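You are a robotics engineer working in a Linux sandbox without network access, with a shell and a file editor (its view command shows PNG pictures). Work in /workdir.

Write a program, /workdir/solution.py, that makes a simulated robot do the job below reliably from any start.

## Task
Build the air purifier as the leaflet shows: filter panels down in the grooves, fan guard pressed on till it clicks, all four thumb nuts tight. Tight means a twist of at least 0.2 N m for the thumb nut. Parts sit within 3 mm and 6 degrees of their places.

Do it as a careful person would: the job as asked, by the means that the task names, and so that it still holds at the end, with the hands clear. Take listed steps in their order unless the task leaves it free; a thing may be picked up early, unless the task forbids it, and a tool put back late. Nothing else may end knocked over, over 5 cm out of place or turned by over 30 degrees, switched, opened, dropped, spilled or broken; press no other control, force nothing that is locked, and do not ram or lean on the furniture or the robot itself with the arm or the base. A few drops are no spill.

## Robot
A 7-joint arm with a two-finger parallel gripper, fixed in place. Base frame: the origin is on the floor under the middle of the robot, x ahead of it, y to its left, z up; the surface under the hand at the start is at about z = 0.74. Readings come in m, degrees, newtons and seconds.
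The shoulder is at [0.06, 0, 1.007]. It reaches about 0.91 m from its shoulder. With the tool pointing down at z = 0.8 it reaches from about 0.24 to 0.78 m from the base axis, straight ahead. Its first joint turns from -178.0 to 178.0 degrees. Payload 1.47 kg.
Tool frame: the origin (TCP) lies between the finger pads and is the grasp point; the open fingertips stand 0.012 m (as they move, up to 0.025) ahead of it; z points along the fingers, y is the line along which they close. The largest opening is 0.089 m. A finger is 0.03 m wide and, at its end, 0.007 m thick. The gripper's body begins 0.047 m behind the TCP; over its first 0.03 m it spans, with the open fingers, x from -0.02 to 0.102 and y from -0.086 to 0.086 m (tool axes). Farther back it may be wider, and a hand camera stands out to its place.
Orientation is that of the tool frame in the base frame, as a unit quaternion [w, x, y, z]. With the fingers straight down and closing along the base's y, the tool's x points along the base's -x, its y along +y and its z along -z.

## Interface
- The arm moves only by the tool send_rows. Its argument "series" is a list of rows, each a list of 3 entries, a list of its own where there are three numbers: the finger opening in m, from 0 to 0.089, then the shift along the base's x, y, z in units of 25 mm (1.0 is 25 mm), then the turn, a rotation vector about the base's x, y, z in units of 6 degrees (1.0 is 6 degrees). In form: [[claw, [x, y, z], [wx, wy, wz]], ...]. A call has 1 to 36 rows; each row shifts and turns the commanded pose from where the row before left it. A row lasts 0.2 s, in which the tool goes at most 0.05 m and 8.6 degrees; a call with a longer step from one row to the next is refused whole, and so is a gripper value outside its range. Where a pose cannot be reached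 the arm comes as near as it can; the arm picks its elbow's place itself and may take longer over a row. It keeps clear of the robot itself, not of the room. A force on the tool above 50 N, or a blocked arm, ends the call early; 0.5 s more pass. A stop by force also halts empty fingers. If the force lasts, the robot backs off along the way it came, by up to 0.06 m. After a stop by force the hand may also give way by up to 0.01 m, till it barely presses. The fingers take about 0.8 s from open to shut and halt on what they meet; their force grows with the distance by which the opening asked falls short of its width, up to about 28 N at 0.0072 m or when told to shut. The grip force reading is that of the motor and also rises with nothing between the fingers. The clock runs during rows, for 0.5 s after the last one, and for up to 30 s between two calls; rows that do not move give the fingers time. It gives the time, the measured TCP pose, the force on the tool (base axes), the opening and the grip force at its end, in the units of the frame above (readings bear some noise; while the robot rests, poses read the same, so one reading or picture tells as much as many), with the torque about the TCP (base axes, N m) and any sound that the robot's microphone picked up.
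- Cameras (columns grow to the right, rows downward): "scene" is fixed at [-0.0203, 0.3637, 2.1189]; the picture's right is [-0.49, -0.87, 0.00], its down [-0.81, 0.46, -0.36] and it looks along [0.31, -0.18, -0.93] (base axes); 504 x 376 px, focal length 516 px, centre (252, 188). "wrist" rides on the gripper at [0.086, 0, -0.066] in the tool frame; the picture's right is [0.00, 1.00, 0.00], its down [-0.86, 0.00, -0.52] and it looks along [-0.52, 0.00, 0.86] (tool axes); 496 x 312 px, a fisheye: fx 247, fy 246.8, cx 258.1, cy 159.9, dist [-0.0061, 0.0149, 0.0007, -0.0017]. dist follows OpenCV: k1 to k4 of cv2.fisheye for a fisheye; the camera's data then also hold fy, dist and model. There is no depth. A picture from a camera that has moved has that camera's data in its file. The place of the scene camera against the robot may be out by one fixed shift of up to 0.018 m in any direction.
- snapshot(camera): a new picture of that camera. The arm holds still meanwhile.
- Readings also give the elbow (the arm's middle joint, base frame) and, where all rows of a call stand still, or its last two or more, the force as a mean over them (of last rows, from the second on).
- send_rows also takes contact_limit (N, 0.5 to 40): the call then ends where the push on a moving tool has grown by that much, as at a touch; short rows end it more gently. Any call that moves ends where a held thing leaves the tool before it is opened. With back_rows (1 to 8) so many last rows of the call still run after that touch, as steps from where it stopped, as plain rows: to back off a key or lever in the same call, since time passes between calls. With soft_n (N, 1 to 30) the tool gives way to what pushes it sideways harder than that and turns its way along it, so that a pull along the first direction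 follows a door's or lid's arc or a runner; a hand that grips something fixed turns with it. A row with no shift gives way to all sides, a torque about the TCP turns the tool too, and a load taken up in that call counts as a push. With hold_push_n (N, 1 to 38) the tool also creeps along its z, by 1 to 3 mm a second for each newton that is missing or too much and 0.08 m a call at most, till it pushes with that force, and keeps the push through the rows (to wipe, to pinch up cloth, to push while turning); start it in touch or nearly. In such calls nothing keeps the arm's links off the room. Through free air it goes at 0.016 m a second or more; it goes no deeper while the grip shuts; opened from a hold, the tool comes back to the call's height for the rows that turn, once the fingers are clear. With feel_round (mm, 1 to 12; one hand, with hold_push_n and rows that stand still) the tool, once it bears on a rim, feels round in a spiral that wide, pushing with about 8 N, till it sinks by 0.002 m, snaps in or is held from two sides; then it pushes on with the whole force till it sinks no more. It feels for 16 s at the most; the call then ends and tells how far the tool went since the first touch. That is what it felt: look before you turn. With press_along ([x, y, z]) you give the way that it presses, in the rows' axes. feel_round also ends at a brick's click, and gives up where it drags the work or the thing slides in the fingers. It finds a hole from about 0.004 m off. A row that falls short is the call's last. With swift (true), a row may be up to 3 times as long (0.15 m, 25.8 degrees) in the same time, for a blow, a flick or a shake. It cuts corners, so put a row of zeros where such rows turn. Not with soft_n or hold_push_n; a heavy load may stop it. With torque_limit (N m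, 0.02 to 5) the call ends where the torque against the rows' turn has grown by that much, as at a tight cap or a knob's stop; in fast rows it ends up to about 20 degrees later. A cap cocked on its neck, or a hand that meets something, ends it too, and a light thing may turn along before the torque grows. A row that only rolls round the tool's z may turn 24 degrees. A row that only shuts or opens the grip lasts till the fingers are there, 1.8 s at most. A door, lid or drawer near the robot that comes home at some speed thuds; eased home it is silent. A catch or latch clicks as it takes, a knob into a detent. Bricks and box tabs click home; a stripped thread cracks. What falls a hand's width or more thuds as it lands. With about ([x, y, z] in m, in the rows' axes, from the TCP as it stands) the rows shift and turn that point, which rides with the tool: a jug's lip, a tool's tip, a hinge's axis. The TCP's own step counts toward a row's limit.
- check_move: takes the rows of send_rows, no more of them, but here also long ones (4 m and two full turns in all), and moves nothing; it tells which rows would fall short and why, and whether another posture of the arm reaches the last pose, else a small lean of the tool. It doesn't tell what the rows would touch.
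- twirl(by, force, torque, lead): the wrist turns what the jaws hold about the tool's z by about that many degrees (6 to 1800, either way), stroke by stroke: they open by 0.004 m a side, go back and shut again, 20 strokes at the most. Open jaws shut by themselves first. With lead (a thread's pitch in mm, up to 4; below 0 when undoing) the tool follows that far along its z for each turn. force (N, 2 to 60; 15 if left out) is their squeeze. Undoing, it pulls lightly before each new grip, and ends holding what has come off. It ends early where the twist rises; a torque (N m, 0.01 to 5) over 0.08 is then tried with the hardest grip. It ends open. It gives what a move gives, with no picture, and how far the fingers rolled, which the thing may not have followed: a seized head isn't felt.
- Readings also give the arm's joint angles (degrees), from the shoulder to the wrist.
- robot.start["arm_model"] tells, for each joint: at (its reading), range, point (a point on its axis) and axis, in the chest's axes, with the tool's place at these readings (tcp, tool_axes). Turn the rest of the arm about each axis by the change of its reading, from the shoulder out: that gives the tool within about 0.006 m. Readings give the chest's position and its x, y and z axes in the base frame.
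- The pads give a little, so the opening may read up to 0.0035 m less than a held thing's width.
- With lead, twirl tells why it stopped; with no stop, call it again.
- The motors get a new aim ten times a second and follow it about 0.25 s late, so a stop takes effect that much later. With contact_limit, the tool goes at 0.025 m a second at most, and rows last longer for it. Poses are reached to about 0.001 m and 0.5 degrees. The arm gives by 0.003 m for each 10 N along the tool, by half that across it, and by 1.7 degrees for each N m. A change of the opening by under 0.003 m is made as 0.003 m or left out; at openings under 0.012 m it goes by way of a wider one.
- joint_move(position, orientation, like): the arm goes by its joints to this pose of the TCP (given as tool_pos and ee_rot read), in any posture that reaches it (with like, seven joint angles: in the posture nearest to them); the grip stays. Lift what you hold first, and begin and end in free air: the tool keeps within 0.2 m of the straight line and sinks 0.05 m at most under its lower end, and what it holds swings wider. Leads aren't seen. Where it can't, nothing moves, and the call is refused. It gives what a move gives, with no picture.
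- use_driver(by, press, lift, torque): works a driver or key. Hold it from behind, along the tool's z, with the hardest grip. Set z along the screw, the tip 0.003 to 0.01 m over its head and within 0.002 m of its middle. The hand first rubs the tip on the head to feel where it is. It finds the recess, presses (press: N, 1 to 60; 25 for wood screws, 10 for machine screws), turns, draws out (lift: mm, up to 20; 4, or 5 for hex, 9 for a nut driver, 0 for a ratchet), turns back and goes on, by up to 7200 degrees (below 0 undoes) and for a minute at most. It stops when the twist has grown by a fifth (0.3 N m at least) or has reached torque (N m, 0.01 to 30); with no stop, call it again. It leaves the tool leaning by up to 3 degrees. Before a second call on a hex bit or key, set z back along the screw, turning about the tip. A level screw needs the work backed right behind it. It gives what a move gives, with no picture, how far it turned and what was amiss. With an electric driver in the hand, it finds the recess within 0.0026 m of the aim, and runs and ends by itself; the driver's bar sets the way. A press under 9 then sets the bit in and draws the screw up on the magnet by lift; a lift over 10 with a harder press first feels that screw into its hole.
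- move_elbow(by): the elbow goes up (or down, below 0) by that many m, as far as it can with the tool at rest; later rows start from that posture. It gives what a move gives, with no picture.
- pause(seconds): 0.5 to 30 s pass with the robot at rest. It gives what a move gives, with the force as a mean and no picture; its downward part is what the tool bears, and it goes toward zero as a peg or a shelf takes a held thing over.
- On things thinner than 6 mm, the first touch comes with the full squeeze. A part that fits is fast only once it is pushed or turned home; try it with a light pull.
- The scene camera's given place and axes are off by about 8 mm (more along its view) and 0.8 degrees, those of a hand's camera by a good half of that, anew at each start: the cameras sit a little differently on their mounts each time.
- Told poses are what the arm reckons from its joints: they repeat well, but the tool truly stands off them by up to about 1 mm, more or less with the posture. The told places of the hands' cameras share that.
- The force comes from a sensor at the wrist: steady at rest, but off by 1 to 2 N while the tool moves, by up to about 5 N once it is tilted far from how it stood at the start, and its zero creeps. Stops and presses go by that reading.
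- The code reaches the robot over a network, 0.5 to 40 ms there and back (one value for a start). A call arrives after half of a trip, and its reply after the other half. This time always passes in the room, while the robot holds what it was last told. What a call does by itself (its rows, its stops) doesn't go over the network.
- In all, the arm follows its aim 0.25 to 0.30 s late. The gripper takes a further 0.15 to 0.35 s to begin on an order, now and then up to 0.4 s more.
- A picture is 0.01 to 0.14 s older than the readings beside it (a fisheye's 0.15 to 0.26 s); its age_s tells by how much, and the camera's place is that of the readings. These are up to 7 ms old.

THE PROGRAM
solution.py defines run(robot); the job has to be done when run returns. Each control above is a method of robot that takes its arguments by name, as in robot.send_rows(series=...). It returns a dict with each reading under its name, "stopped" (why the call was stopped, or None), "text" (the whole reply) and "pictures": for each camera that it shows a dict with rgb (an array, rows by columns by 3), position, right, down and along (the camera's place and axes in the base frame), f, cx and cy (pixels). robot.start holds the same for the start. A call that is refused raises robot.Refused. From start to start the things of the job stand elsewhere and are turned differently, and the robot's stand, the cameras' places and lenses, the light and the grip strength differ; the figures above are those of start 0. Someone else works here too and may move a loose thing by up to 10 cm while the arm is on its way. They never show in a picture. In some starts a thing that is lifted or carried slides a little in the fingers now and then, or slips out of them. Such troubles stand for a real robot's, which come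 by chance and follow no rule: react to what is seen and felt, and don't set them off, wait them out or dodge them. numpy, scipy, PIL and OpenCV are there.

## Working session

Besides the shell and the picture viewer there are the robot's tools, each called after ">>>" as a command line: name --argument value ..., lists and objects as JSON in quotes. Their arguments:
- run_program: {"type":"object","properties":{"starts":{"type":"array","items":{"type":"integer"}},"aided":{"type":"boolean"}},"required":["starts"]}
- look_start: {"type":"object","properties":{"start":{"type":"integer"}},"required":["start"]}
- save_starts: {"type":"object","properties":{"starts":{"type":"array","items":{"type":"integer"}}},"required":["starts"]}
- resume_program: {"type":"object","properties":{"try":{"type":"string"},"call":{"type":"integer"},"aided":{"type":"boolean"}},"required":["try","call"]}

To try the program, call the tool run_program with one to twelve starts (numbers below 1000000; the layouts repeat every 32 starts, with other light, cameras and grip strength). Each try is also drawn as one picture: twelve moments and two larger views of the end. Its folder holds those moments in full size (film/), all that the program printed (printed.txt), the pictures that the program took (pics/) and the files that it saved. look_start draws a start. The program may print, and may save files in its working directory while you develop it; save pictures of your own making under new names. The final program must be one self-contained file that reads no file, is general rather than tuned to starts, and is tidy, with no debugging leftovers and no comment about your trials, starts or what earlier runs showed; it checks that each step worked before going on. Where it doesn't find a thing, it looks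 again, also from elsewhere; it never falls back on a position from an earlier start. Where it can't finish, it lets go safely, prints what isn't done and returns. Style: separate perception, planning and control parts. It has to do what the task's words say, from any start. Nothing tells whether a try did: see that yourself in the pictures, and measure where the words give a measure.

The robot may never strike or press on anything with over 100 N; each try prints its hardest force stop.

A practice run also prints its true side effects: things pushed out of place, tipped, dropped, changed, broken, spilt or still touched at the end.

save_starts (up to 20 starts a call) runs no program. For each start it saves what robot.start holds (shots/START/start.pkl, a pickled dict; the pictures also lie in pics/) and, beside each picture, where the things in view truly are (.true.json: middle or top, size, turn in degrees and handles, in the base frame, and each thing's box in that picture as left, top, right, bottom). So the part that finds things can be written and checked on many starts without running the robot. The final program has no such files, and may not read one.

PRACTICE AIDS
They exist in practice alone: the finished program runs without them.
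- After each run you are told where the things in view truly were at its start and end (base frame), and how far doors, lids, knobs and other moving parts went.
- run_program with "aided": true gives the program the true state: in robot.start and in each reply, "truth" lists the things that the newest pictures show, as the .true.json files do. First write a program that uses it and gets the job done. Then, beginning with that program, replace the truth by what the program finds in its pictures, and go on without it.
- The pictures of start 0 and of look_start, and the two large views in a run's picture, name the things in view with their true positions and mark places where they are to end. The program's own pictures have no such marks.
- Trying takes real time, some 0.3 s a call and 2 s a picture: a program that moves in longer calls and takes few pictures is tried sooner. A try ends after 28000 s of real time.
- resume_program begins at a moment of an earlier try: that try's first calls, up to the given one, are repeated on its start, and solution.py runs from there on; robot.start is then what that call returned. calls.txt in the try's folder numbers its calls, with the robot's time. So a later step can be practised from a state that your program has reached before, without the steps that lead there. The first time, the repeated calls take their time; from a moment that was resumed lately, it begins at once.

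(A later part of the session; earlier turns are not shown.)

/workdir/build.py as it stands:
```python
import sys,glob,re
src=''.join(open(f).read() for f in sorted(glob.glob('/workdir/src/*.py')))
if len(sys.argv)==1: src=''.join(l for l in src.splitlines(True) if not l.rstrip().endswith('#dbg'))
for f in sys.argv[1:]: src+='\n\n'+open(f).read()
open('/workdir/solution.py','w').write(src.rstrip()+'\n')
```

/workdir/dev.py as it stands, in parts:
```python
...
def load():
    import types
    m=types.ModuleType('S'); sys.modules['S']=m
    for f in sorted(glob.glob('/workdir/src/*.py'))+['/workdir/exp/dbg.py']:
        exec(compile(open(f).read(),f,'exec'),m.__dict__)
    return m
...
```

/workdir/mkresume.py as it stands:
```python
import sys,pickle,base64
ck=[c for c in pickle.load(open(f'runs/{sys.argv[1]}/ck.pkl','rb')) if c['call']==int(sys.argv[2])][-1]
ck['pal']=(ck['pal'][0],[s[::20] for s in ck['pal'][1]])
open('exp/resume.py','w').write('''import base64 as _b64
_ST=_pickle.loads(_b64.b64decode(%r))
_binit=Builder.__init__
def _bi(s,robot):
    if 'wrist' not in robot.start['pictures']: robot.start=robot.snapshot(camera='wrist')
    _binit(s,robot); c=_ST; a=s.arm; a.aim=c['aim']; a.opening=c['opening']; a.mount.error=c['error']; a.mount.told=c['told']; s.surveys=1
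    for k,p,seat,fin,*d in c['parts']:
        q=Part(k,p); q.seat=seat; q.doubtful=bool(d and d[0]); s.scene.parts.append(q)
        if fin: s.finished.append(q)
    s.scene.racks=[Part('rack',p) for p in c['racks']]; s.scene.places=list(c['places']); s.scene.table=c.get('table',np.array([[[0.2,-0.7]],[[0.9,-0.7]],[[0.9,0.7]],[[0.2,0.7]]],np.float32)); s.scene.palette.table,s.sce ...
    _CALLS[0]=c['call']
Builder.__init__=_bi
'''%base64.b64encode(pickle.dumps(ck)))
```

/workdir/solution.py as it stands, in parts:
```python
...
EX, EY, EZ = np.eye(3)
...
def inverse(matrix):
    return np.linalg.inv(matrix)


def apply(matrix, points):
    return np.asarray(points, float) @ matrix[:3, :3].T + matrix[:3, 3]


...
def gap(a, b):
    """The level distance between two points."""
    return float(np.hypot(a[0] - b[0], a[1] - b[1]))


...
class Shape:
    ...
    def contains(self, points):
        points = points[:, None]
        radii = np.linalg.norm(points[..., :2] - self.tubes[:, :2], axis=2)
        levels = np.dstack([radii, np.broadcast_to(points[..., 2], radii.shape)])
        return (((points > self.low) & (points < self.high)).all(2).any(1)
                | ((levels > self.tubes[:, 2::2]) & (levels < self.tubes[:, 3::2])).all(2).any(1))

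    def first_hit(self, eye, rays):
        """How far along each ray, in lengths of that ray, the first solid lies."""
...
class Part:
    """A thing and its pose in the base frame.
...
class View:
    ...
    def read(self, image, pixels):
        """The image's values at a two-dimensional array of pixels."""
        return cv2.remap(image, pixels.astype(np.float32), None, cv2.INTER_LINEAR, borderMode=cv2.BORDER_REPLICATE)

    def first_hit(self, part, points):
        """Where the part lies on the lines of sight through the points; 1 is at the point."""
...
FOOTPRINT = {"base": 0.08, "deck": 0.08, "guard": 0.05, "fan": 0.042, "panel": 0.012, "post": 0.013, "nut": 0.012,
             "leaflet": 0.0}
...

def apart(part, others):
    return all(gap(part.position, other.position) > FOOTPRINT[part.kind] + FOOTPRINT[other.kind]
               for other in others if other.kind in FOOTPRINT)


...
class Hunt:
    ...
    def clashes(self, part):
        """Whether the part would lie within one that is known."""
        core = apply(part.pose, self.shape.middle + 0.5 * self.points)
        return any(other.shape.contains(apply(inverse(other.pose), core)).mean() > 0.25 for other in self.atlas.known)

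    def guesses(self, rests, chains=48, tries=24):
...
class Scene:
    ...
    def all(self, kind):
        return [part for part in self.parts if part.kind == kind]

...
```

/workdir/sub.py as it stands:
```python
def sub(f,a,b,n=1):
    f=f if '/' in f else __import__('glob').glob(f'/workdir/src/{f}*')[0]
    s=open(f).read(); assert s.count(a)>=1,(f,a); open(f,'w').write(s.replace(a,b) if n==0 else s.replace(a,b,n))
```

>>> run_program --starts '[16,17,18,19]'

```text
start 16: the program ran to its end; ended at 1343 s after 382 calls; force stops 0; side effects: none; picture: runs/027_start16/film.png
truly, at the start (base frame, m): purifier base middle [0.457, 0.361, 0.807], turned 45.0 degrees; corner post middle [0.219, 0.425, 0.785], turned 140.0 degrees; corner post middle [0.35, 0.491, 0.785], turned -42.0 degrees; corner post middle [0.326, 0.431, 0.785], turned -167.0 degrees; corner post middle [0.213, 0.775, 0.785], turned 159.0 degrees; filter panel middle [0.122, 0.471, 0.794], turned -47.0 degrees; filter panel middle [0.165, 0.512, 0.794], turned -47.0 degrees; filter panel middle [0.209, 0.553, 0.794], turned -47.0 degrees; filter panel middle [0.252, 0.594, 0.794], turned -47.0 degrees; fan deck middle [0.597, 0.214, 0.755], turned -138.0 degrees; fan unit middle [0.336, 0.215, 0.756], turned -27.0 degrees; fan guard middle [0.511, 0.057, 0.766], turned -127.0 degrees; thumb nut middle [0.687, 0.096, 0.748], turned 28.0 degrees; thumb nut middle [0.718, -0.016, 0.748], turned -27.0 degrees; thumb nut middle [0.596, 0.011, 0.748], turned 27.0 degrees; thumb nut middle [0.666, 0.015, 0.748], turned 54.0 degrees
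truly, at the end (base frame, m): purifier base middle [0.456, 0.361, 0.807], turned 45.0 degrees; corner post middle [0.363, 0.361, 0.81], turned 45.0 degrees; filter panel middle [0.409, 0.315, 0.809], turned 135.0 degrees; fan deck middle [0.456, 0.361, 0.87], turned -135.0 degrees; fan unit middle [0.456, 0.361, 0.881], turned 19.0 degrees; fan guard middle [0.456, 0.361, 0.891], turned -82.0 degrees; thumb nut middle [0.55, 0.362, 0.871], turned 26.0 degrees; thumb nut middle [0.456, 0.454, 0.871], turned 4.0 degrees; thumb nut middle [0.363, 0.36, 0.871], turned 69.0 degrees; thumb nut middle [0.457, 0.268, 0.871], turned 86.0 degrees; leaflet middle [0.631, 0.549, 0.873], turned -48.0 degrees
The air purifier is built.

start 17: the program ran to its end; ended at 1562 s after 489 calls; force stops 0; side effects: none; picture: runs/027_start17/film.png
truly, at the start (base frame, m): purifier base middle [0.39, 0.031, 0.807], turned -5.0 degrees; corner post middle [0.233, -0.029, 0.785], turned 162.0 degrees; corner post middle [0.729, 0.247, 0.785], turned 155.0 degrees; corner post middle [0.398, 0.366, 0.785], turned -70.0 degrees; corner post middle [0.536, 0.411, 0.785], turned -126.0 degrees; filter panel middle [0.365, 0.232, 0.794], turned -94.0 degrees; filter panel middle [0.424, 0.228, 0.794], turned -94.0 degrees; filter panel middle [0.484, 0.224, 0.794], turned -94.0 degrees; filter panel middle [0.544, 0.22, 0.794], turned -94.0 degrees; fan deck middle [0.474, -0.191, 0.755], turned -94.0 degrees; fan unit middle [0.289, -0.193, 0.756], turned -152.0 degrees; fan guard middle [0.283, -0.353, 0.766], turned -17.0 degrees; thumb nut middle [0.607, -0.445, 0.748], turned 160.0 degrees; thumb nut middle [0.566, -0.323, 0.748], turned 71.0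 degrees; thumb nut middle [0.675, -0.358, 0.748], turned -37.0 degrees; thumb nut middle [0.425, -0.376, 0.748], turned -120.0 degrees
truly, at the end (base frame, m): purifier base middle [0.389, 0.033, 0.807], turned -5.0 degrees; corner post middle [0.33, 0.104, 0.81], turned 86.0 degrees; corner post middle [0.318, -0.027, 0.81], turned -96.0 degrees; corner post middle [0.449, -0.039, 0.81], turned 177.0 degrees; filter panel middle [0.384, -0.034, 0.809], turned 175.0 degrees; filter panel middle [0.324, 0.039, 0.809], turned -95.0 degrees; fan deck middle [0.389, 0.033, 0.87], turned -95.0 degrees; fan unit middle [0.39, 0.033, 0.881], turned -127.0 degrees; fan guard middle [0.389, 0.033, 0.891], turned 80.0 degrees; thumb nut middle [0.318, -0.027, 0.871], turned 172.0 degrees; thumb nut middle [0.449, -0.039, 0.871], turned 81.0 degrees; thumb nut middle [0.33, 0.104, 0.871], turned -8.0 degrees; thumb nut middle [0.461, 0.093, 0.871], turned -81.0 degrees; filter holder middle [0.454, 0.226, 0.754], turned -94.0 degrees; leaflet middle [0.706, -0.018, 0.873], turned -89.0 degrees
The air purifier is built.

start 18: the program ran to its end; ended at 1516 s after 483 calls; force stops 0; side effects: none; picture: runs/027_start18/film.png
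truly, at the start (base frame, m): purifier base middle [0.501, 0.162, 0.807], turned -27.0 degrees; corner post middle [0.369, 0.353, 0.785], turned 91.0 degrees; corner post middle [0.617, 0.497, 0.785], turned -56.0 degrees; corner post middle [0.45, 0.485, 0.785], turned -161.0 degrees; corner post middle [0.764, 0.481, 0.785], turned 108.0 degrees; filter panel middle [0.434, 0.365, 0.794], turned -90.0 degrees; filter panel middle [0.494, 0.365, 0.794], turned -90.0 degrees; filter panel middle [0.554, 0.365, 0.794], turned -90.0 degrees; filter panel middle [0.614, 0.365, 0.794], turned -90.0 degrees; fan deck middle [0.586, -0.08, 0.755], turned -85.0 degrees; fan unit middle [0.405, -0.037, 0.756], turned 71.0 degrees; fan guard middle [0.425, -0.315, 0.766], turned 105.0 degrees; thumb nut middle [0.656, 0.093, 0.748], turned 113.0 degrees; thumb nut middle [0.531, -0.398, 0.748], turned 128.0 degrees; thumb nut middle [0.564, -0.319, 0.748], turned 143.0 degrees; thumb nut middle [0.587, -0.248, 0.748], turned -173.0 degrees
truly, at the end (base frame, m): purifier base middle [0.502, 0.162, 0.807], turned -27.0 degrees; corner post middle [0.531, 0.073, 0.81], turned -27.0 degrees; corner post middle [0.413, 0.132, 0.81], turned -27.0 degrees; fan deck middle [0.502, 0.162, 0.87], turned -27.0 degrees; fan unit middle [0.503, 0.162, 0.881], turned 104.0 degrees; fan guard middle [0.502, 0.162, 0.891], turned 168.0 degrees; thumb nut middle [0.531, 0.073, 0.871], turned 33.0 degrees; thumb nut middle [0.59, 0.191, 0.871], turned 172.0 degrees; thumb nut middle [0.473, 0.251, 0.871], turned -174.0 degrees; thumb nut middle [0.413, 0.133, 0.871], turned -125.0 degrees; leaflet middle [0.801, 0.165, 0.873], turned -89.0 degrees; filter holder middle [0.524,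 0.365, 0.754], turned -90.0 degrees
The air purifier is built.

start 19: the program ran to its end; ended at 1528 s after 456 calls; force stops 0; side effects: none; picture: runs/027_start19/film.png
truly, at the start (base frame, m): purifier base middle [0.406, -0.021, 0.807], turned 179.0 degrees; corner post middle [0.351, 0.434, 0.785], turned 101.0 degrees; corner post middle [0.263, 0.095, 0.785], turned -29.0 degrees; corner post middle [0.706, 0.226, 0.785], turned -140.0 degrees; corner post middle [0.362, 0.326, 0.785], turned 22.0 degrees; filter panel middle [0.369, 0.217, 0.794], turned -97.0 degrees; filter panel middle [0.429, 0.209, 0.794], turned -97.0 degrees; filter panel middle [0.488, 0.202, 0.794], turned -97.0 degrees; filter panel middle [0.548, 0.194, 0.794], turned -97.0 degrees; fan deck middle [0.483, -0.235, 0.755], turned -91.0 degrees; fan unit middle [0.328, -0.186, 0.756], turned 93.0 degrees; fan guard middle [0.411, -0.434, 0.766], turned 99.0 degrees; thumb nut middle [0.607, -0.383, 0.748], turned -38.0 degrees; thumb nut middle [0.516, -0.405, 0.748], turned 31.0 degrees; thumb nut middle [0.317, -0.286, 0.748], turned 127.0 degrees; thumb nut middle [0.538, -0.482, 0.748], turned 114.0 degrees
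truly, at the end (base frame, m): purifier base middle [0.405, -0.022, 0.807], turned 179.0 degrees; corner post middle [0.47, -0.089, 0.81], turned -1.0 degrees; corner post middle [0.341, 0.045, 0.81], turned -90.0 degrees; corner post middle [0.338, -0.087, 0.81], turned 88.0 degrees; corner post middle [0.473, 0.043, 0.81], turned -1.0 degrees; filter panel middle [0.406, 0.043, 0.809], turned 179.0 degrees; filter panel middle [0.403, -0.089, 0.809], turned 179.0 degrees; filter panel middle [0.471, -0.024, 0.809], turned 89.0 degrees; fan deck middle [0.405, -0.021, 0.87], turned -92.0 degrees; fan unit middle [0.405, -0.021, 0.881], turned 151.0 degrees; fan guard middle [0.405, -0.021, 0.891], turned 158.0 degrees; thumb nut middle [0.472, 0.043, 0.871], turned -31.0 degrees; thumb nut middle [0.47, -0.089, 0.871], turned 45.0 degrees; thumb nut middle [0.34, 0.046, 0.871], turned 162.0 degrees; thumb nut middle [0.338, -0.086, 0.871], turned 134.0 degrees; filter holder middle [0.458, 0.205, 0.754], turned -97.0 degrees
The air purifier is built.
```

```bash
cd /workdir && ls runs | tail -5 && cat runs/027_start1*/printed.txt && md5sum solution.py runs/027_start16/solution.py && rm -rf /tmp/src_v5 && cp -r src /tmp/src_v5
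```

```text
026_start131
027_start16
027_start17
027_start18
027_start19
The air purifier is built.
The air purifier is built.
The air purifier is built.
The air purifier is built.
5573f5bc3084d8f9312f9ff1b953cb72  solution.py
5573f5bc3084d8f9312f9ff1b953cb72  runs/027_start16/solution.py
```

View /workdir/runs/027_start17/film.png

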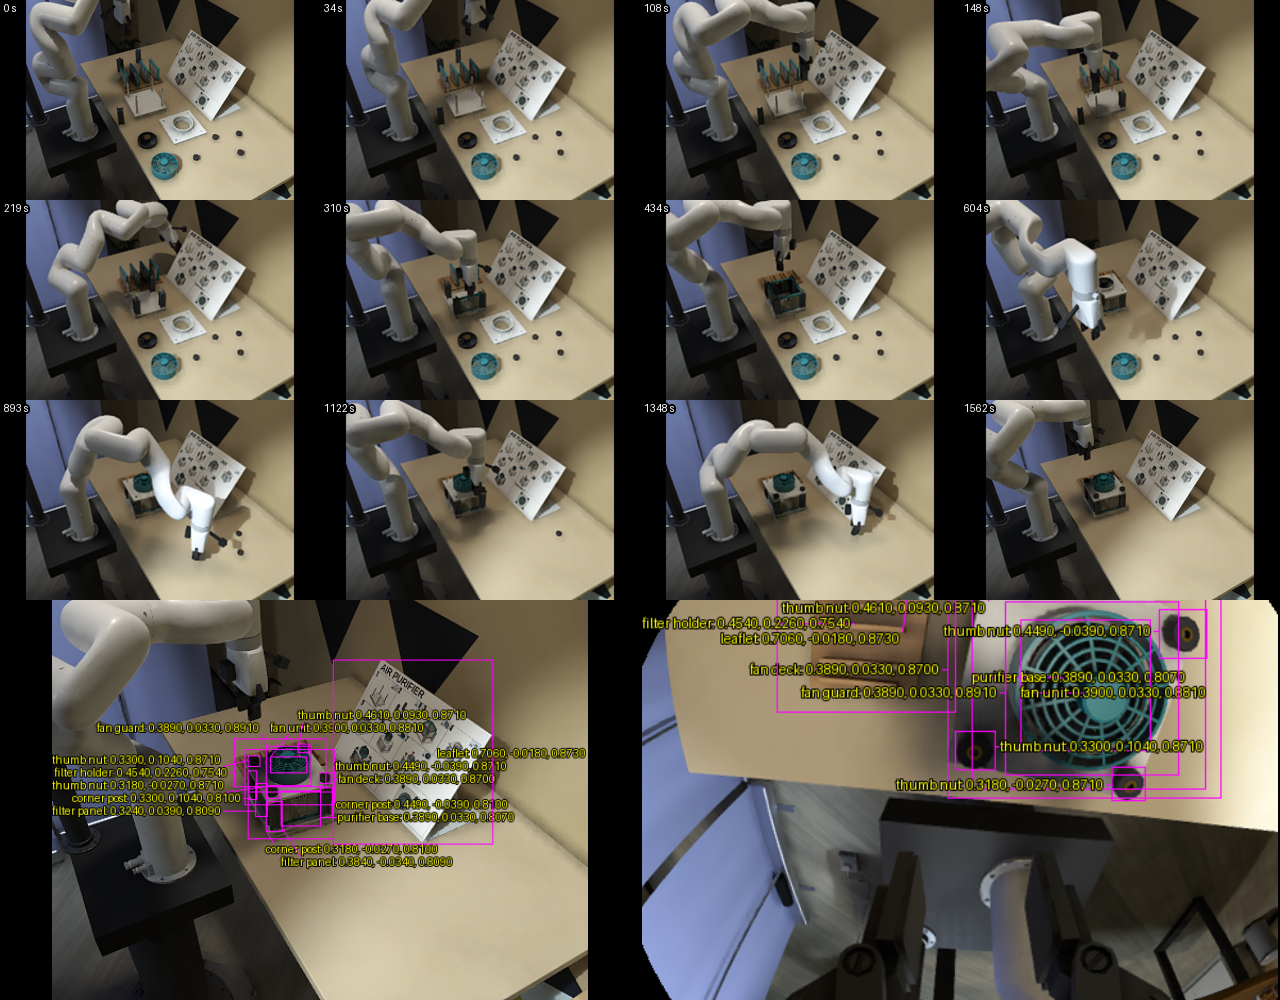

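```bash
cd /workdir && cat runs/027_start17/calls.txt | grep -i "twirl\|click" | head -20; python mkresume.py 026_start128 261 && python build.py exp/dbg.py exp/resume.py && sed -n 255,265p runs/026_start128/calls.txt | cut -c1-200
```

```text
365 785.8 s twirl
366 848.1 s twirl
367 882.3 s twirl
401 997.1 s twirl
402 1060.7 s twirl
403 1094.7 s twirl
435 1210.5 s twirl
436 1279.3 s twirl
437 1315.9 s twirl
483 1455.2 s twirl
484 1519.5 s twirl
485 1557.5 s twirl
255 547.9 s snapshot
256 551.1 s send_rows
257 551.1 s snapshot
258 557.1 s send_rows
259 557.1 s snapshot
260 560.3 s send_rows
261 560.3 s snapshot
262 570.4 s send_rows
263 570.4 s snapshot
264 574.0 s send_rows
265 574.0 s snapshot
```

>>> resume_program --try "026_start128" --call 261 --aided true

```text
start 128: the program ran to its end; ended at 1176 s after 247 calls; force stops 0; side effects: none; picture: runs/028_start128/film.png
truly, at the start (base frame, m): purifier base middle [0.487, 0.154, 0.807], turned -38.0 degrees; corner post middle [0.445, 0.524, 0.785], turned -14.0 degrees; corner post middle [0.287, 0.484, 0.785], turned 28.0 degrees; corner post middle [0.331, 0.291, 0.785], turned -116.0 degrees; corner post middle [0.323, 0.384, 0.785], turned 175.0 degrees; filter panel middle [0.385, 0.398, 0.794], turned -85.0 degrees; filter panel middle [0.444, 0.403, 0.794], turned -85.0 degrees; filter panel middle [0.504, 0.409, 0.794], turned -85.0 degrees; filter panel middle [0.564, 0.415, 0.794], turned -85.0 degrees; fan deck middle [0.527, -0.08, 0.755], turned -88.0 degrees; fan unit middle [0.334, -0.064, 0.756], turned -102.0 degrees; fan guard middle [0.379, -0.255, 0.766], turned 118.0 degrees; thumb nut middle [0.54, -0.213, 0.748], turned -178.0 degrees; thumb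 nut middle [0.468, -0.408, 0.748], turned -112.0 degrees; thumb nut middle [0.49, -0.232, 0.748], turned -61.0 degrees; thumb nut middle [0.671, -0.304, 0.748], turned 95.0 degrees
truly, at the end (base frame, m): purifier base middle [0.487, 0.154, 0.807], turned -38.0 degrees; corner post middle [0.475, 0.246, 0.81], turned -34.0 degrees; corner post middle [0.58, 0.165, 0.81], turned 55.0 degrees; corner post middle [0.395, 0.141, 0.81], turned -124.0 degrees; corner post middle [0.499, 0.061, 0.81], turned 143.0 degrees; filter panel middle [0.435, 0.194, 0.809], turned -128.0 degrees; filter panel middle [0.54, 0.113, 0.809], turned -128.0 degrees; fan deck middle [0.482, 0.155, 0.889], turned -39.0 degrees; fan unit middle [0.334, -0.064, 0.756], turned -102.0 degrees; fan guard middle [0.379, -0.255, 0.766], turned 118.0 degrees; thumb nut middle [0.54, -0.213, 0.748], turned -178.0 degrees; thumb nut middle [0.468, -0.408, 0.748], turned -112.0 degrees; thumb nut middle [0.49, -0.232, 0.748], turned -61.0 degrees; thumb nut middle [0.671, -0.304, 0.748], turned 95.0 degrees; leaflet middle [0.74, 0.241, 0.873], turned -92.0 degrees
Stopped: no deck can be reached
Not done: fan deck, fan unit, fan guard, thumb nuts
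```

```bash
cd /workdir && grep -v "^ go\|anyhow\|assembly" runs/028_start128/out.txt | head -70 | cut -c1-190
```

```text
STEP deck 261
 elbow #268 t575 z303.3 off[-0.6 0.0 -0.2] F[-0.2 0.1 -0.2] w88.8 j[-5 40 29 -122]  
   now #269 t576 z303.3 off[-0.6 0.0 -0.2] F[-0.3 -0.5 -0.1] w88.8 j[-4 39 28 -122]  
 examined deck 1 [724.1 116.1 754.5] vs truth 242.1 -38.9 -134.5 yaw 37.5 tilt 0.0/0
deck [724.1 116.1 739.9] tilt 0.00 lean None
MISHAP no deck can be reached
  confirm guard 1.00 153 [1.1 -0.8 -0.0 0.0 -0.0 0.0] vs truth 0.7 0.9 -0.7 yaw 0.0 tilt 0.0/0
  confirm fan 0.95 298 [-0.2 -0.3 -0.0 -0.0 -0.0 -0.0] vs truth -0.3 -0.5 0.7 yaw 0.0 tilt 0.0/0
  confirm nut 0.00 0 [0.0 0.0 0.0 0.0 -0.0 -0.0] vs truth -0.5 1.4 -0.0 yaw 0.0 tilt 0.0/0
  confirm nut 0.83 72 [-0.0 -0.4 0.0 -0.0 0.0 0.0] vs truth -0.3 0.9 -0.0 yaw 0.0 tilt 0.0/0
  confirm nut 0.67 143 [0.4 0.4 -0.0 -0.0 0.0 0.0] vs truth -0.2 2.8 -0.0 yaw 0.0 tilt 0.0/0
  confirm nut 0.00 0 [0.0 0.0 0.0 0.0 0.0 -0.0] vs truth 1.7 6.8 -0.0 yaw 0.0 tilt 0.0/0
  confirm deck 0.77 180 [-0.4 0.3 -0.0 -0.0 -0.0 -0.0] vs truth 241.8 -38.6 -134.5 yaw 37.5 tilt 0.0/0
STEP deck 278
 elbow #285 t616 z293.5 off[0.0 0.1 0.0] F[0.3 0.1 -0.1] w88.8 j[-3 41 27 -122]  
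   now #286 t617 z293.8 off[0.1 -0.3 0.3] F[0.3 -0.3 -0.1] w88.8 j[3 39 13 -126]  
 examined deck 1 [723.8 114.4 754.4] vs truth 241.8 -40.6 -134.6 yaw 37.5 tilt 0.0/0
deck [723.8 114.4 739.8] tilt 0.00 lean None
MISHAP no deck can be reached
  confirm guard 1.00 154 [-0.1 -0.5 -0.0 0.0 -0.0 0.0] vs truth 0.5 0.3 -0.7 yaw 0.0 tilt 0.0/0
  confirm fan 0.95 303 [0.2 -0.1 -0.0 -0.0 -0.0 -0.0] vs truth -0.1 -0.6 0.7 yaw 0.0 tilt 0.0/0
  confirm nut 0.00 0 [0.0 0.0 0.0 0.0 -0.0 -0.0] vs truth -0.5 1.4 -0.0 yaw 0.0 tilt 0.0/0
  confirm nut 0.84 74 [0.0 -0.2 0.0 -0.0 0.0 -0.0] vs truth -0.3 0.7 -0.0 yaw 0.0 tilt 0.0/0
  confirm nut 0.69 143 [-0.2 -0.7 -0.0 -0.0 0.0 0.0] vs truth -0.4 2.2 -0.0 yaw 0.0 tilt 0.0/0
  confirm nut 0.00 0 [0.0 0.0 0.0 0.0 0.0 -0.0] vs truth 1.7 6.8 -0.0 yaw 0.0 tilt 0.0/0
  confirm deck 0.96 114 [-0.0 -1.2 0.0 -0.0 0.0 -0.1] vs truth 241.8 -41.8 -134.6 yaw 37.4 tilt 0.0/0
STEP deck 295
 examined deck 1 [724.4 135.8 754.5] vs truth 242.4 -19.2 -134.5 yaw 37.4 tilt 0.0/0
deck [724.4 135.8 739.9] tilt 0.00 lean None
MISHAP no deck can be reached
  confirm guard 1.00 156 [-0.0 0.0 -0.0 0.0 -0.0 0.0] vs truth 0.5 0.4 -0.7 yaw 0.0 tilt 0.0/0
  confirm fan 0.89 342 [-0.2 0.1 -0.0 -0.0 0.0 -0.0] vs truth -0.4 -0.4 0.6 yaw 0.0 tilt 0.0/0
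  confirm nut 0.00 0 [0.0 0.0 0.0 0.0 -0.0 -0.0] vs truth -0.5 1.4 -0.0 yaw 0.0 tilt 0.0/0
  confirm nut 0.82 71 [0.1 -0.1 0.0 -0.0 0.0 -0.0] vs truth -0.2 0.6 -0.0 yaw 0.0 tilt 0.0/0
  confirm nut 0.66 140 [-0.0 -0.4 -0.0 -0.0 0.0 0.0] vs truth -0.4 1.8 -0.0 yaw 0.0 tilt 0.0/0
  confirm nut 0.00 0 [0.0 0.0 0.0 0.0 0.0 -0.0] vs truth 1.7 6.8 -0.0 yaw 0.0 tilt 0.0/0
  confirm deck 0.65 165 [-0.1 0.1 -0.0 0.0 -0.0 -0.0] vs truth 242.3 -19.1 -134.5 yaw 37.4 tilt 0.0/0
STEP deck 311
 examined deck 1 [725.2 157.5 754.2] vs truth 243.2 2.5 -134.8 yaw 37.3 tilt 0.0/0
deck [725.2 157.5 739.6] tilt 0.00 lean None
MISHAP no deck can be reached
  confirm guard 0.98 161 [0.2 0.4 -0.0 0.0 -0.0 0.0] vs truth 0.7 0.8 -0.7 yaw 0.0 tilt 0.0/0
  confirm fan 0.89 342 [0.1 0.2 -0.0 -0.0 -0.0 -0.0] vs truth -0.3 -0.2 0.6 yaw 0.0 tilt 0.0/0
  confirm nut 0.00 0 [0.0 0.0 0.0 0.0 -0.0 -0.0] vs truth -0.5 1.4 -0.0 yaw 0.0 tilt 0.0/0
  confirm nut 0.77 75 [0.3 0.9 0.0 -0.0 0.0 0.0] vs truth 0.1 1.5 -0.0 yaw 0.0 tilt 0.0/0
  confirm nut 0.64 140 [0.2 0.1 -0.0 -0.0 0.0 0.0] vs truth -0.3 1.9 -0.0 yaw 0.0 tilt 0.0/0
  confirm nut 0.00 0 [0.0 0.0 0.0 0.0 0.0 -0.0] vs truth 1.7 6.8 -0.0 yaw 0.0 tilt 0.0/0
  confirm deck 0.77 140 [-0.2 0.0 0.0 0.0 0.0 0.0] vs truth 243.0 2.5 -134.8 yaw 37.3 tilt 0.0/0
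STEP deck 327
 examined deck 1 [726.2 197.8 754.2] vs truth 244.2 42.8 -134.8 yaw 37.2 tilt 0.0/0
deck [726.2 197.8 739.6] tilt 0.00 lean None
MISHAP no deck can be reached
  confirm guard 0.98 175 [-0.3 -0.3 -0.0 0.0 -0.0 0.0] vs truth 0.4 0.5 -0.7 yaw 0.0 tilt 0.0/0
  confirm fan 0.85 332 [0.0 -0.2 -0.0 -0.0 0.0 0.0] vs truth -0.3 -0.4 0.6 yaw 0.0 tilt 0.0/0
  confirm nut 0.00 0 [0.0 0.0 0.0 0.0 -0.0 -0.0] vs truth -0.5 1.4 -0.0 yaw 0.0 tilt 0.0/0
  confirm nut 0.75 52 [1.1 2.2 0.0 -0.0 0.0 -0.0] vs truth 1.2 3.7 -0.0 yaw 0.0 tilt 0.0/0
  confirm nut 0.64 135 [-0.1 0.5 -0.0 -0.0 0.0 0.0] vs truth -0.3 2.4 -0.0 yaw 0.0 tilt 0.0/0
  confirm nut 0.00 0 [0.0 0.0 0.0 0.0 0.0 -0.0] vs truth 1.7 6.8 -0.0 yaw 0.0 tilt 0.0/0
  confirm deck 0.96 112 [0.0 -0.0 0.0 0.0 0.0 0.2] vs truth 244.3 42.8 -134.8 yaw 37.4 tilt 0.0/0
STEP deck 343
 elbow #350 t781 z253.0 off[0.0 0.1 -0.2] F[0.4 -0.1 0.3] w88.8 j[4 45 26 -122]  
   now #351 t782 z253.2 off[0.0 0.1 0.0] F[0.3 -0.2 0.4] w88.8 j[4 45 26 -122]  
 examined deck 2 [724.9 156.8 754.5] vs truth 242.9 1.8 -134.5 yaw 37.3 tilt 0.0/0
deck [724.9 156.8 739.9] tilt 0.00 lean None
MISHAP no deck can be reached
  confirm guard 0.97 163 [0.5 0.4 -0.0 0.0 -0.0 0.0] vs truth 0.9 0.9 -0.7 yaw 0.0 tilt 0.0/0
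  confirm fan 0.88 342 [0.2 0.1 -0.0 0.0 0.0 -0.0] vs truth -0.1 -0.3 0.6 yaw 0.0 tilt 0.0/0
  confirm nut 0.00 0 [0.0 0.0 0.0 0.0 -0.0 -0.0] vs truth -0.5 1.4 -0.0 yaw 0.0 tilt 0.0/0
  confirm nut 0.73 73 [-1.2 -2.3 0.0 -0.0 0.0 0.0] vs truth 0.0 1.5 -0.0 yaw 0.0 tilt 0.0/0
  confirm nut 0.62 140 [0.0 -0.1 -0.0 -0.0 0.0 0.0] vs truth -0.3 2.3 -0.0 yaw 0.0 tilt 0.0/0
```

```bash
cd /workdir && cat src/55_grasp.py
```

```text
# ======================================================================================
# Planning: room for the hand, grasps and places
# ======================================================================================

MARGINS = (0.002, 0.005, 0.009, 0.016)
HEADROOM = 0.018          # what the hand and its load keep over everything on their way, besides the margins
HIGHEST = 1.2
REGRASP_COST, TIP_COST, FAILED_COST = 8.0, 20.0, 12.0


def box_points(low, high, step):
    """Points on the faces of a box (mm), in m."""
    axes = [np.linspace(a, b, int(np.ceil(abs(b - a) / step)) + 1) for a, b in zip(low, high)]
    points = np.stack(np.meshgrid(*axes, indexing="ij"), -1).reshape(-1, 3)
    return points[(np.isclose(points, low) | np.isclose(points, high)).any(1)] * MM


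@lru_cache(maxsize=None)
def hand_points(*openings):
    """Points on the gripper's body, the camera and the fingers at the openings, in the tool's frame."""
    boxes = [((-24, -53, -47), (24, 53, -80), 9), ((-38, -53, -80), (38, 53, -150), 11), ((-42, -53, -150), (42, 53, -260), 18),
             ((-57, -24, -78), (-38, 24, -120), 10), ((38, -7, -82), (80, 7, -127), 10), ((80, -15, -58), (122, 15, -100), 10)]
    for opening, sign in product(openings, (1, -1)):
        half, tip = opening / 2 / MM, fingertip_reach(opening) / MM
        boxes += [((-x, sign * half, tip - front), (x, sign * (half + y), tip - back), step) for x, y, front, back, step in
                  ((15, 8, 0, 10, 6), (15.5, 13, 10, 45, 8), (15, 30, 45, 58, 10), (10, 48, 58, 85, 10))]
    return np.vstack([box_points(*box) for box in boxes])


WRIST_POINTS = 0.06 * unit(box_points((-1, -1, -1), (1, 1, 0), 0.25))


def swept(tool, points):
    """Points of the tool's frame, and points on the wrist, in the base frame."""
    return np.vstack([apply(tool, points), wrist_centre(tool) + WRIST_POINTS])


def solid_corners(part):
    """Sets of points whose hulls hold the part."""
    shape, ways = part.shape, np.array([heading(angle)[:2] for angle in range(0, 361, 20)])
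    solids = [list(product(*zip(low, high))) for low, high in zip(shape.low, shape.high)]
    for x, y, inner, outer, *ends in shape.tubes:
        for sector in [ways[k:k + 2] for k in range(len(ways) - 1)] if inner else [ways]:
            solids.append([[*((x, y) + radius * way), z] for way in sector for radius in (inner, outer) for z in ends])
    return [apply(part.pose, points) for points in solids]


class Relief:
    """The heights of what stands on the table, grown by each of the margins."""

    LOW, SIZE, STEP = np.array([-0.5, -1.0]), (1000, 800), 0.002

    def __init__(self, parts):
        height = np.zeros(self.SIZE, np.float32)
        for points in sorted((s for part in parts for s in solid_corners(part)), key=lambda s: s[:, 2].max()):
            outline = cv2.convexHull(np.round((points[:, :2] - self.LOW) / self.STEP).astype(np.int32))
            cv2.fillConvexPoly(height, outline, float(points[:, 2].max()))
        self.grown = []
        for margin in MARGINS:
            size = 2 * int(round(margin / self.STEP)) + 1
            grown = cv2.dilate(height, cv2.getStructuringElement(cv2.MORPH_ELLIPSE, (size, size)))
            self.grown.append(np.maximum(grown + min(margin, 0.006), TABLE + 0.0015))

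    def overlaps(self, points):
        """How far the points would have to rise to keep each of the margins."""
        cells = np.round((points[:, :2] - self.LOW) / self.STEP).astype(int)
        rows, columns = np.clip(cells[:, ::-1], 0, np.array(self.SIZE) - 1).T
        return np.array([(grown[rows, columns] - points[:, 2]).max() for grown in self.grown])

    def room(self, points):
        """How many of the margins the points keep."""
        return int((self.overlaps(points) < 0).sum())


def least_height(tool, points, relief, height):
    """The least height, from the given one up, at which points of the tool's frame are well above everything."""
    for _ in range(5):
        lacking = relief.overlaps(swept(at_height(tool, height), points))[-1] + HEADROOM
        if lacking > 0:
            height = min(height + 0.005 * np.ceil(lacking / 0.005), HIGHEST)
    return height


def plan_route(start, end, wrist, points, relief, loaded):
    """The way between two poses on which the given points of the tool's frame stay well above everything.

    An empty hand goes high; a load is raised no sooner, and kept up no longer, than it has to be.
    """
    stations = arc(start, end, wrist)
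    needs = np.array([least_height(tool, points, relief, TABLE + (0.0 if loaded else 0.125)) for tool in stations])
    needs[[0, -1]] = np.maximum(needs[[0, -1]], (start[2, 3], end[2, 3]))
    needs = np.minimum(np.maximum.accumulate(needs), np.maximum.accumulate(needs[::-1])[::-1]) if loaded else needs * 0 + needs.max()
    path, height = [start], start[2, 3]
    for here, there, level in zip(stations, stations[1:], np.maximum(needs[:-1], needs[1:])):
        path += lift(here, height, level) + [at_height(there, level)]
        height = level
    return path + lift(end, height, end[2, 3])


class Grasp:
    """A way to hold a part: the tool's pose in the part's frame, and the openings that go with it.

    A part can be built in only from a firm grasp; from any other it is put down and taken anew. Closing, the fingers
    turn the part about the spot till its faces, whose normal is across, lie flat on them.
    """

    def __init__(self, hold, width, opening, cost, firm=False, across=None, spot=None):
        self.hold, self.width, self.opening, self.cost, self.firm = hold, width, opening, cost, firm
        self.across = hold[:3, 1] if across is None else across * np.sign(across @ hold[:3, 1])
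        self.spot = apply(hold, (fingertip_reach(width) - 0.01) * EZ) if spot is None else spot
        self.misfit = np.arccos(min(self.across @ hold[:3, 1], 1))

    def squeezed(self, hold):
        """What becomes of the tool's pose in the part's frame when the fingers close."""
        spot = self.spot + hold[:3, 1] * ((hold[:3, 3] - self.spot) @ hold[:3, 1])
        return pose(self.spot, turning(hold[:3, 1], self.across)) @ pose(-spot) @ hold


@lru_cache(maxsize=None)
def attitude(yaw, lean, roll=0.0):
    """The tool's rotation: turned by yaw, leant about the line along which the fingers close, the camera upward, and rolled."""
    return turn(EZ * np.radians(yaw)) @ DOWN @ turn(EY * np.radians(lean)) @ turn(EX * np.radians(roll))


def pinch(at, yaw, width, lean=0.0, pad=(0.0, 0.0), roll=0.0):
    """The tool with the fingers' lowest corner at the height of a point, and a spot of the pads over it.

    The spot is given by its x in the tool's frame and its distance from the fingertips.
    """
    rotation, tip = attitude(yaw, lean, roll), fingertip_reach(width)
    position = at - rotation @ (pad[0], 0, tip - pad[1])
    position[2] = at[2] - tip * rotation[2, 2] + 0.015 * abs(rotation[2, 0])
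    return pose(position, rotation)


def post_grasps():
    for yaw, lean, twist in product(range(0, 360, 90), range(0, 71, 5), (0, -12, 12, -24, 24)):
        at = (0.062 - 0.010 * np.sin(np.radians(lean))) * EZ
        if not twist:
            yield Grasp(pinch(at, yaw, 0.028, lean, (0, 0.014)), 0.028, 0.044, lean / 20, lean <= 30)
        if lean >= 30:
            hold = pinch(at, yaw + twist, 0.028, lean, (0, 0.008))
            yield Grasp(hold, 0.028, 0.052, lean / 20 + abs(twist) / 8 + 0.6, across=heading(yaw + 90))


def panel_grasps():
    """The firm ones are at the middle of the upper edge, the others anywhere round the frame."""
    for yaw, lean, roll, along in product((0, 180), range(-30, 46, 15), (0, -2, 2, -4, 4, -7, 7), (0, -0.015, 0.015)):
        hold = pinch((along, 0, 0.067 - 0.006 * abs(np.sin(np.radians(lean)))), yaw, 0.012, lean, (0, 0.012), roll)
        yield Grasp(hold, 0.012, 0.028, abs(lean) / 12 + abs(roll) / 1.5 + abs(along) * 80, True, EY)
    outline = np.array(list(product((-0.056, 0.056), [0.0], (0.0, 0.089))))
    for yaw, lean, roll in product((0, 180), range(-90, 90, 15), (0, -10, 10, -22, 22)):
        rotation = attitude(yaw, lean, roll)
        for x, z in (*product(np.linspace(-0.044, 0.044, 5), [0.077]), *product((-0.044, 0.044), (0.056, 0.034, 0.012))):
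            spot, bite = np.array([x, 0, z]), 0.008 - abs(roll) * 0.0002
            if ((spot - outline) @ rotation[:, 2]).max() < 0.045:
                hold = pose(spot - (fingertip_reach(0.012) - bite) * rotation[:, 2], rotation)
                yield Grasp(hold, 0.012, 0.030 + abs(roll) * 0.0007, 3 + abs(lean) / 40 + abs(roll) / 5, False, EY, spot)


def deck_grasps():
    for angle, side in product(range(0, 360, 15), (90, -90)):
        at = 0.0471 * heading(angle) + 0.012 * EZ
        yield Grasp(pinch(at, angle + side, 0.005), 0.005, 0.020, abs(wrap(angle, 90)) / 60, True)


def round_grasps(width, lowest):
    for yaw, lean in product(range(0, 360, 15), range(0, 61, 5)):
        hold = pinch(lowest * EZ, yaw, width, lean, (-0.012 * min(1, lean / 45), 0.003 * min(1, lean / 15)))
        yield Grasp(hold, width, width + 0.016, lean / 15, lean == 0)


GRASPS = {kind: sorted(grasps, key=lambda grasp: grasp.cost) for kind, grasps in {
    "post": post_grasps(), "panel": panel_grasps(), "deck": deck_grasps(), "fan": round_grasps(0.032, 0.021),
    "guard": round_grasps(0.030, 0.0405), "nut": round_grasps(0.026, 0.0035)}.items()}
# For taking a fallen part: spots on its axis, and the x on the pads at which they may lie.
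HANDLES = {"post": (np.linspace(0.005, 0.085, 7), (-0.010, 0.0, 0.010)),
           "nut": ((0.007, 0.0103, 0.0135), np.linspace(-0.012, 0.012, 7))}


def loose_grasps(part):
    """Grasps for a post or a nut that lies anyhow, with fingers that close along a level line."""
    into, lowest, (spots, asides) = inverse(part.pose), part.lowest, HANDLES[part.kind]
    spots = [(along * EZ, apply(part.pose, along * EZ)) for along in spots]
    for yaw, lean in product(range(0, 360, 12), (-35, -25, -12, 0, 15, 30, 45, 55, 65)):
        closing, sine = into[:3, :3] @ heading(yaw + 90), np.sin(np.radians(lean))
        faces = [(0.028, EX), (0.028, EY)] if part.kind == "post" else [(0.026, unit(closing * (1, 1, 0))), (0.016, EZ)]
        width, across = max(faces, key=lambda face: abs(face[1] @ closing))
        misfit = np.arccos(min(abs(across @ closing), 1))
        if misfit > 0.8 or (part.kind == "post" and abs(closing[2]) > 0.55):
            continue
        for (spot, at), aside in product(spots, asides):
            for depth in {min(most, at[2] - lowest - 0.002) for most in (0.011, 0.005)}:
                inset = (depth - 0.015 * abs(sine) - aside * sine) / np.cos(np.radians(lean))
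                if inset > 0.001:
                    tool, opening = pinch(at - depth * EZ, yaw, width, lean, (aside, inset)), round(width + 0.014 + 0.025 * misfit, 3)
                    cost = 2 + 8 * misfit + abs(lean) / 40 + 60 * abs(aside) + 600 * max(0.006 - inset, 0)
                    yield Grasp(into @ tool, width, opening, cost, False, across, spot)


def resting(kind, hold, grasp):
    """How a held part is best put down: the cost of what remains to be done then, and its pose over the table's top.

    A nut may be let go from a little higher up, where the fingers would meet the table.
    """
    shape, points = SHAPES[kind], apply(hold, hand_points(grasp.width, grasp.opening))
    ups = [(0, EZ)] + [(0, -EZ)] * (kind in ("post", "panel"))
    if kind in RESTING:
        ups += [(TIP_COST, unit(-hold[:3, 2] * (1, 1, 0))), (2 * TIP_COST, -EZ)]
    for cost, up in ups:
        foot = (shape.hull @ up).min()
        drop = max(foot + 0.002 - (points @ up).min(), 0)
        if -hold[:3, 2] @ up > np.cos(np.radians(68)) and drop <= 0.009 * (kind == "nut"):
            rotation = turning(up, EZ)
            return cost + 600 * drop, pose((drop - foot) * EZ - rotation @ shape.middle * (1, 1, 0), rotation)
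    return np.inf, None


def way_off(tool):
    """The way in which the fingers leave a part: upward, but along their pads."""
    return unit(EZ - tool[2, 1] * tool[:3, 1])


def backed_off(tool, part, clearance):
    """The tool, moved off the part till the fingertips are so far clear of it."""
    way, tips = way_off(tool), apply(tool, [(x, 0, fingertip_reach(0.02)) for x in (-0.015, 0.015)])
    return drawn_in(shifted(tool, way * ((part.corners @ way).max() + clearance - (tips @ way).min())))


def pose_cost(tool, grasp, relief, rise):
    """What speaks against a pose of the tool that is come to from so much higher up."""
    if not (reachable(tool) and reachable(shifted(tool, rise * EZ))):
        return np.inf
    room = relief.room(swept(tool, hand_points(grasp.width, grasp.opening)))
    stretch = ramp(span(tool), LONGEST - 0.015, LONGEST)
    return (np.inf, 6.0, 2.0, 0.6, 0.0)[room] + (wrist_angle(tool) / 120) ** 4 + stretch + 2 * (1 + tool[2, 2])


def best_placing(kind, hold, grasp, places, relief):
    """The cheapest way to put a held part on one of the places: its cost, the place's number and the turn."""
    options = [(pose_cost(place @ upright(0, 0, 0, yaw) @ hold, grasp, relief, ENTRY[kind] + 0.015), number, yaw)
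               for number, place in places.items() for yaw in range(0, 360, SYMMETRY[kind])]
    return min(options, default=(np.inf, None, 0))


def plan_grasp(part, places, relief, failed=()):
    """The cheapest grasp, with its cost and the part's pose that it goes with. Tool poses that failed are avoided."""
    best, options = (np.inf, None, part.pose), list(product(GRASPS[part.kind], part.twins()))
    if part.doubtful and part.kind in HANDLES:
        options += [(grasp, part.pose) for grasp in loose_grasps(part)]
    for grasp, twin in sorted(options, key=lambda option: option[0].cost):
        if grasp.cost >= best[0]:
            break
        tool, onward = twin @ grasp.hold, np.inf
        cost = grasp.cost + pose_cost(tool, grasp, relief, 0.035)
        if cost < best[0]:
            cost += FAILED_COST * sum(np.abs((tool - other) * (0.03, 0.03, 0.03, 1)).max() < 0.012 for other in failed)
            if grasp.firm:
                onward = best_placing(part.kind, grasp.hold, grasp, places, relief)[0]
            if onward > REGRASP_COST and cost + REGRASP_COST < best[0]:
                onward = REGRASP_COST + resting(part.kind, grasp.squeezed(grasp.hold), grasp)[0]
            best = min(best, (cost + onward, grasp, twin), key=lambda option: option[0])
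    return best


def plan_squaring(post, base, relief):
    """A pose of the shut hand beside the top of one of a post's two outer faces, and the way out of that face."""
    outward, shut = np.sign(apply(inverse(base.pose), post.position)), Grasp(np.eye(4), 0.0, 0.0, 0.0)
    level = post.position + (0.081 + fingertip_reach(0.0)) * EZ
    options = [(tool_down(level + 0.029 * face, azimuth(face) + side), face)
               for face in (base.pose[:3, :3] * outward).T[:2] for side in (90, -90)]
    return min(options, key=lambda option: pose_cost(option[0], shut, relief, 0.035))


def free_spot(part, hold, grasp, spots, places, relief):
    """A pose on the table to put a held part down in, from which it can well be taken again."""
    rest = resting(part.kind, hold, grasp)[1]
    if rest is None:
        return None
    low, high = part.shape.extent
    around = apply(rest, box_points(low / MM - 12, high / MM + 12, 12)) * (1, 1, 0) + 0.005 * EZ
    funnel = np.array([radius * heading(angle) + 0.6 * radius * EZ for radius in (0.04, 0.07, 0.1) for angle in range(0, 360, 8)])
    turned = tool_yaw(part.pose @ hold) - tool_yaw(rest @ hold) - bearing(part.position)
    options = []
    for spot, yaw in product([spot for spot in spots if 0.3 < radius_of(spot) < 0.68], range(-180, 180, 30)):
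        site = upright(*spot, TABLE, turned + bearing(spot) + yaw)
        room = relief.room(apply(site, around))
        if room:
            cost = pose_cost(site @ rest @ hold, grasp, relief, 0.035) + 1.5 * (len(MARGINS) - room)
            cost += 4 * gap(spot, part.position) + abs(yaw) / 150 + 40 * max(radius_of(spot) - 0.6, 0)
            options.append((cost + 2 * (relief.room(apply(site, funnel)) == 0), site @ rest))
    best, tried = (np.inf, None), []
    for cost, place in sorted(options, key=lambda option: option[0]):
        if len(tried) < 6 and cost < best[0] - 2 and not any(np.abs(place - other).max() < 0.05 for other in tried):
            tried.append(place)
            again = part.at(shifted(place, (TABLE - part.at(place).lowest) * EZ))
            again.doubtful = tilt_of(place) % 180 > 1 or (part.kind == "nut" and tilt_of(place) > 1)
            best = min(best, (cost + min(plan_grasp(again, places, relief)[0], 100), place), key=lambda option: option[0])
    return best[1]


def star(radius, points, twists):
    """Strokes that pass close by a centre: their ends (x, y), each with a turn in degrees."""
    step = 180 - 360 / points
    return [np.array([*radius * heading(k * step)[:2], twists[k % len(twists)]]) for k in range(points)]


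STROKES = (star(0.0012, 12, (0,)) + star(0.0016, 12, (0.4, 0.4, 0.4, -0.4, -0.4, -0.4))
           + star(0.0024, 16, (0, 0, 0.8, 0.8, 0, 0, -0.8, -0.8)) + star(0.0038, 20, (0,)))
```

```bash
cd /workdir && python - <<'EOF'
from sub import sub
sub('40','''def apart(part, others):
    return all(gap(part.position, other.position) > FOOTPRINT[part.kind] + FOOTPRINT[other.kind]
               for other in others if other.kind in FOOTPRINT)
''','''def behind_leaflet(part, others):
    """Whether the leaflet's board would be over the part; there the board's own edges can be taken for it."""
    return any(np.isfinite(other.shape.first_hit(apply(inverse(other.pose), part.middle), EZ[None])[0])
               for other in others if other.kind == "leaflet")


def apart(part, others):
    return not behind_leaflet(part, others) and all(
        gap(part.position, other.position) > FOOTPRINT[part.kind] + FOOTPRINT[other.kind]
        for other in others if other.kind in FOOTPRINT)
''')
sub('42','''        """Whether the part would lie within one that is known."""
        core = apply(part.pose, self.shape.middle + 0.5 * self.points)
        return any(other.shape.contains(apply(inverse(other.pose), core)).mean() > 0.25 for other in self.atlas.known)
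''','''        """Whether the part would lie within one that is known, or behind the leaflet."""
        core, known = apply(part.pose, self.shape.middle + 0.5 * self.points), self.atlas.known
        return behind_leaflet(part, known) or any(other.shape.contains(apply(inverse(other.pose), core)).mean() > 0.25 for other in known)
''')
EOF
python build.py exp/dbg.py exp/resume.py && python - <<'EOF'
import pickle,glob,numpy as np
exec(open('/workdir/solution.py').read().split('import pickle as _pickle')[0])
# does the new rule ever reject a truly placed part? check all checkpoints of earlier debug runs
n=bad=0; near=[]
for f in sorted(glob.glob('/workdir/runs/02[2-6]*/ck.pkl')):
    cks=pickle.load(open(f,'rb'))
    if len(cks)<2: continue
    P=[Part(k,p) for k,p,*_ in cks[1]['parts']]
    L=[p for p in P if p.kind=='leaflet']
    if not L: print('no leaflet',f); continue
    for p in P:
        if p.kind!='leaflet':
            n+=1; bad+=behind_leaflet(p,P)
            l=apply(inverse(L[0].pose),p.middle); near.append(max(-l[0],l[0]-0.154,abs(l[1])-0.21))
print(n,bad,np.sort(near)[:5])
EOF
```

```text
no leaflet /workdir/runs/025_start101/ck.pkl
592 0 [0.0484045  0.04889556 0.05298057 0.05331393 0.0543884 ]
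```

>>> resume_program --try "026_start128" --call 261 --aided true

```text
start 128: the program ran to its end; ended at 1608 s after 243 calls; force stops 0; side effects: none; picture: runs/029_start128/film.png
truly, at the start (base frame, m): purifier base middle [0.487, 0.154, 0.807], turned -38.0 degrees; corner post middle [0.445, 0.524, 0.785], turned -14.0 degrees; corner post middle [0.287, 0.484, 0.785], turned 28.0 degrees; corner post middle [0.331, 0.291, 0.785], turned -116.0 degrees; corner post middle [0.323, 0.384, 0.785], turned 175.0 degrees; filter panel middle [0.385, 0.398, 0.794], turned -85.0 degrees; filter panel middle [0.444, 0.403, 0.794], turned -85.0 degrees; filter panel middle [0.504, 0.409, 0.794], turned -85.0 degrees; filter panel middle [0.564, 0.415, 0.794], turned -85.0 degrees; fan deck middle [0.527, -0.08, 0.755], turned -88.0 degrees; fan unit middle [0.334, -0.064, 0.756], turned -102.0 degrees; fan guard middle [0.379, -0.255, 0.766], turned 118.0 degrees; thumb nut middle [0.54, -0.213, 0.748], turned -178.0 degrees; thumb nut middle [0.468, -0.408, 0.748], turned -112.0 degrees; thumb nut middle [0.49, -0.232, 0.748], turned -61.0 degrees; thumb nut middle [0.671, -0.304, 0.748], turned 95.0 degrees
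truly, at the end (base frame, m): purifier base middle [0.487, 0.153, 0.807], turned -38.0 degrees; corner post middle [0.476, 0.245, 0.81], turned -35.0 degrees; corner post middle [0.58, 0.164, 0.81], turned 54.0 degrees; corner post middle [0.395, 0.142, 0.81], turned -125.0 degrees; filter panel middle [0.435, 0.193, 0.809], turned -128.0 degrees; filter panel middle [0.528, 0.205, 0.809], turned 142.0 degrees; fan deck middle [0.487, 0.153, 0.87], turned -38.0 degrees; fan unit middle [0.487, 0.153, 0.881], turned -49.0 degrees; fan guard middle [0.487, 0.153, 0.891], turned 171.0 degrees; thumb nut middle [0.58, 0.165, 0.871], turned -175.0 degrees; thumb nut middle [0.499, 0.061, 0.871], turned -79.0 degrees; thumb nut middle [0.476, 0.246, 0.871], turned -29.0 degrees; thumb nut middle [0.394, 0.142, 0.871], turned 124.0 degrees; filter holder middle [0.474, 0.406, 0.754], turned -85.0 degrees; leaflet middle [0.74, 0.241, 0.873], turned -92.0 degrees
The air purifier is built.
```

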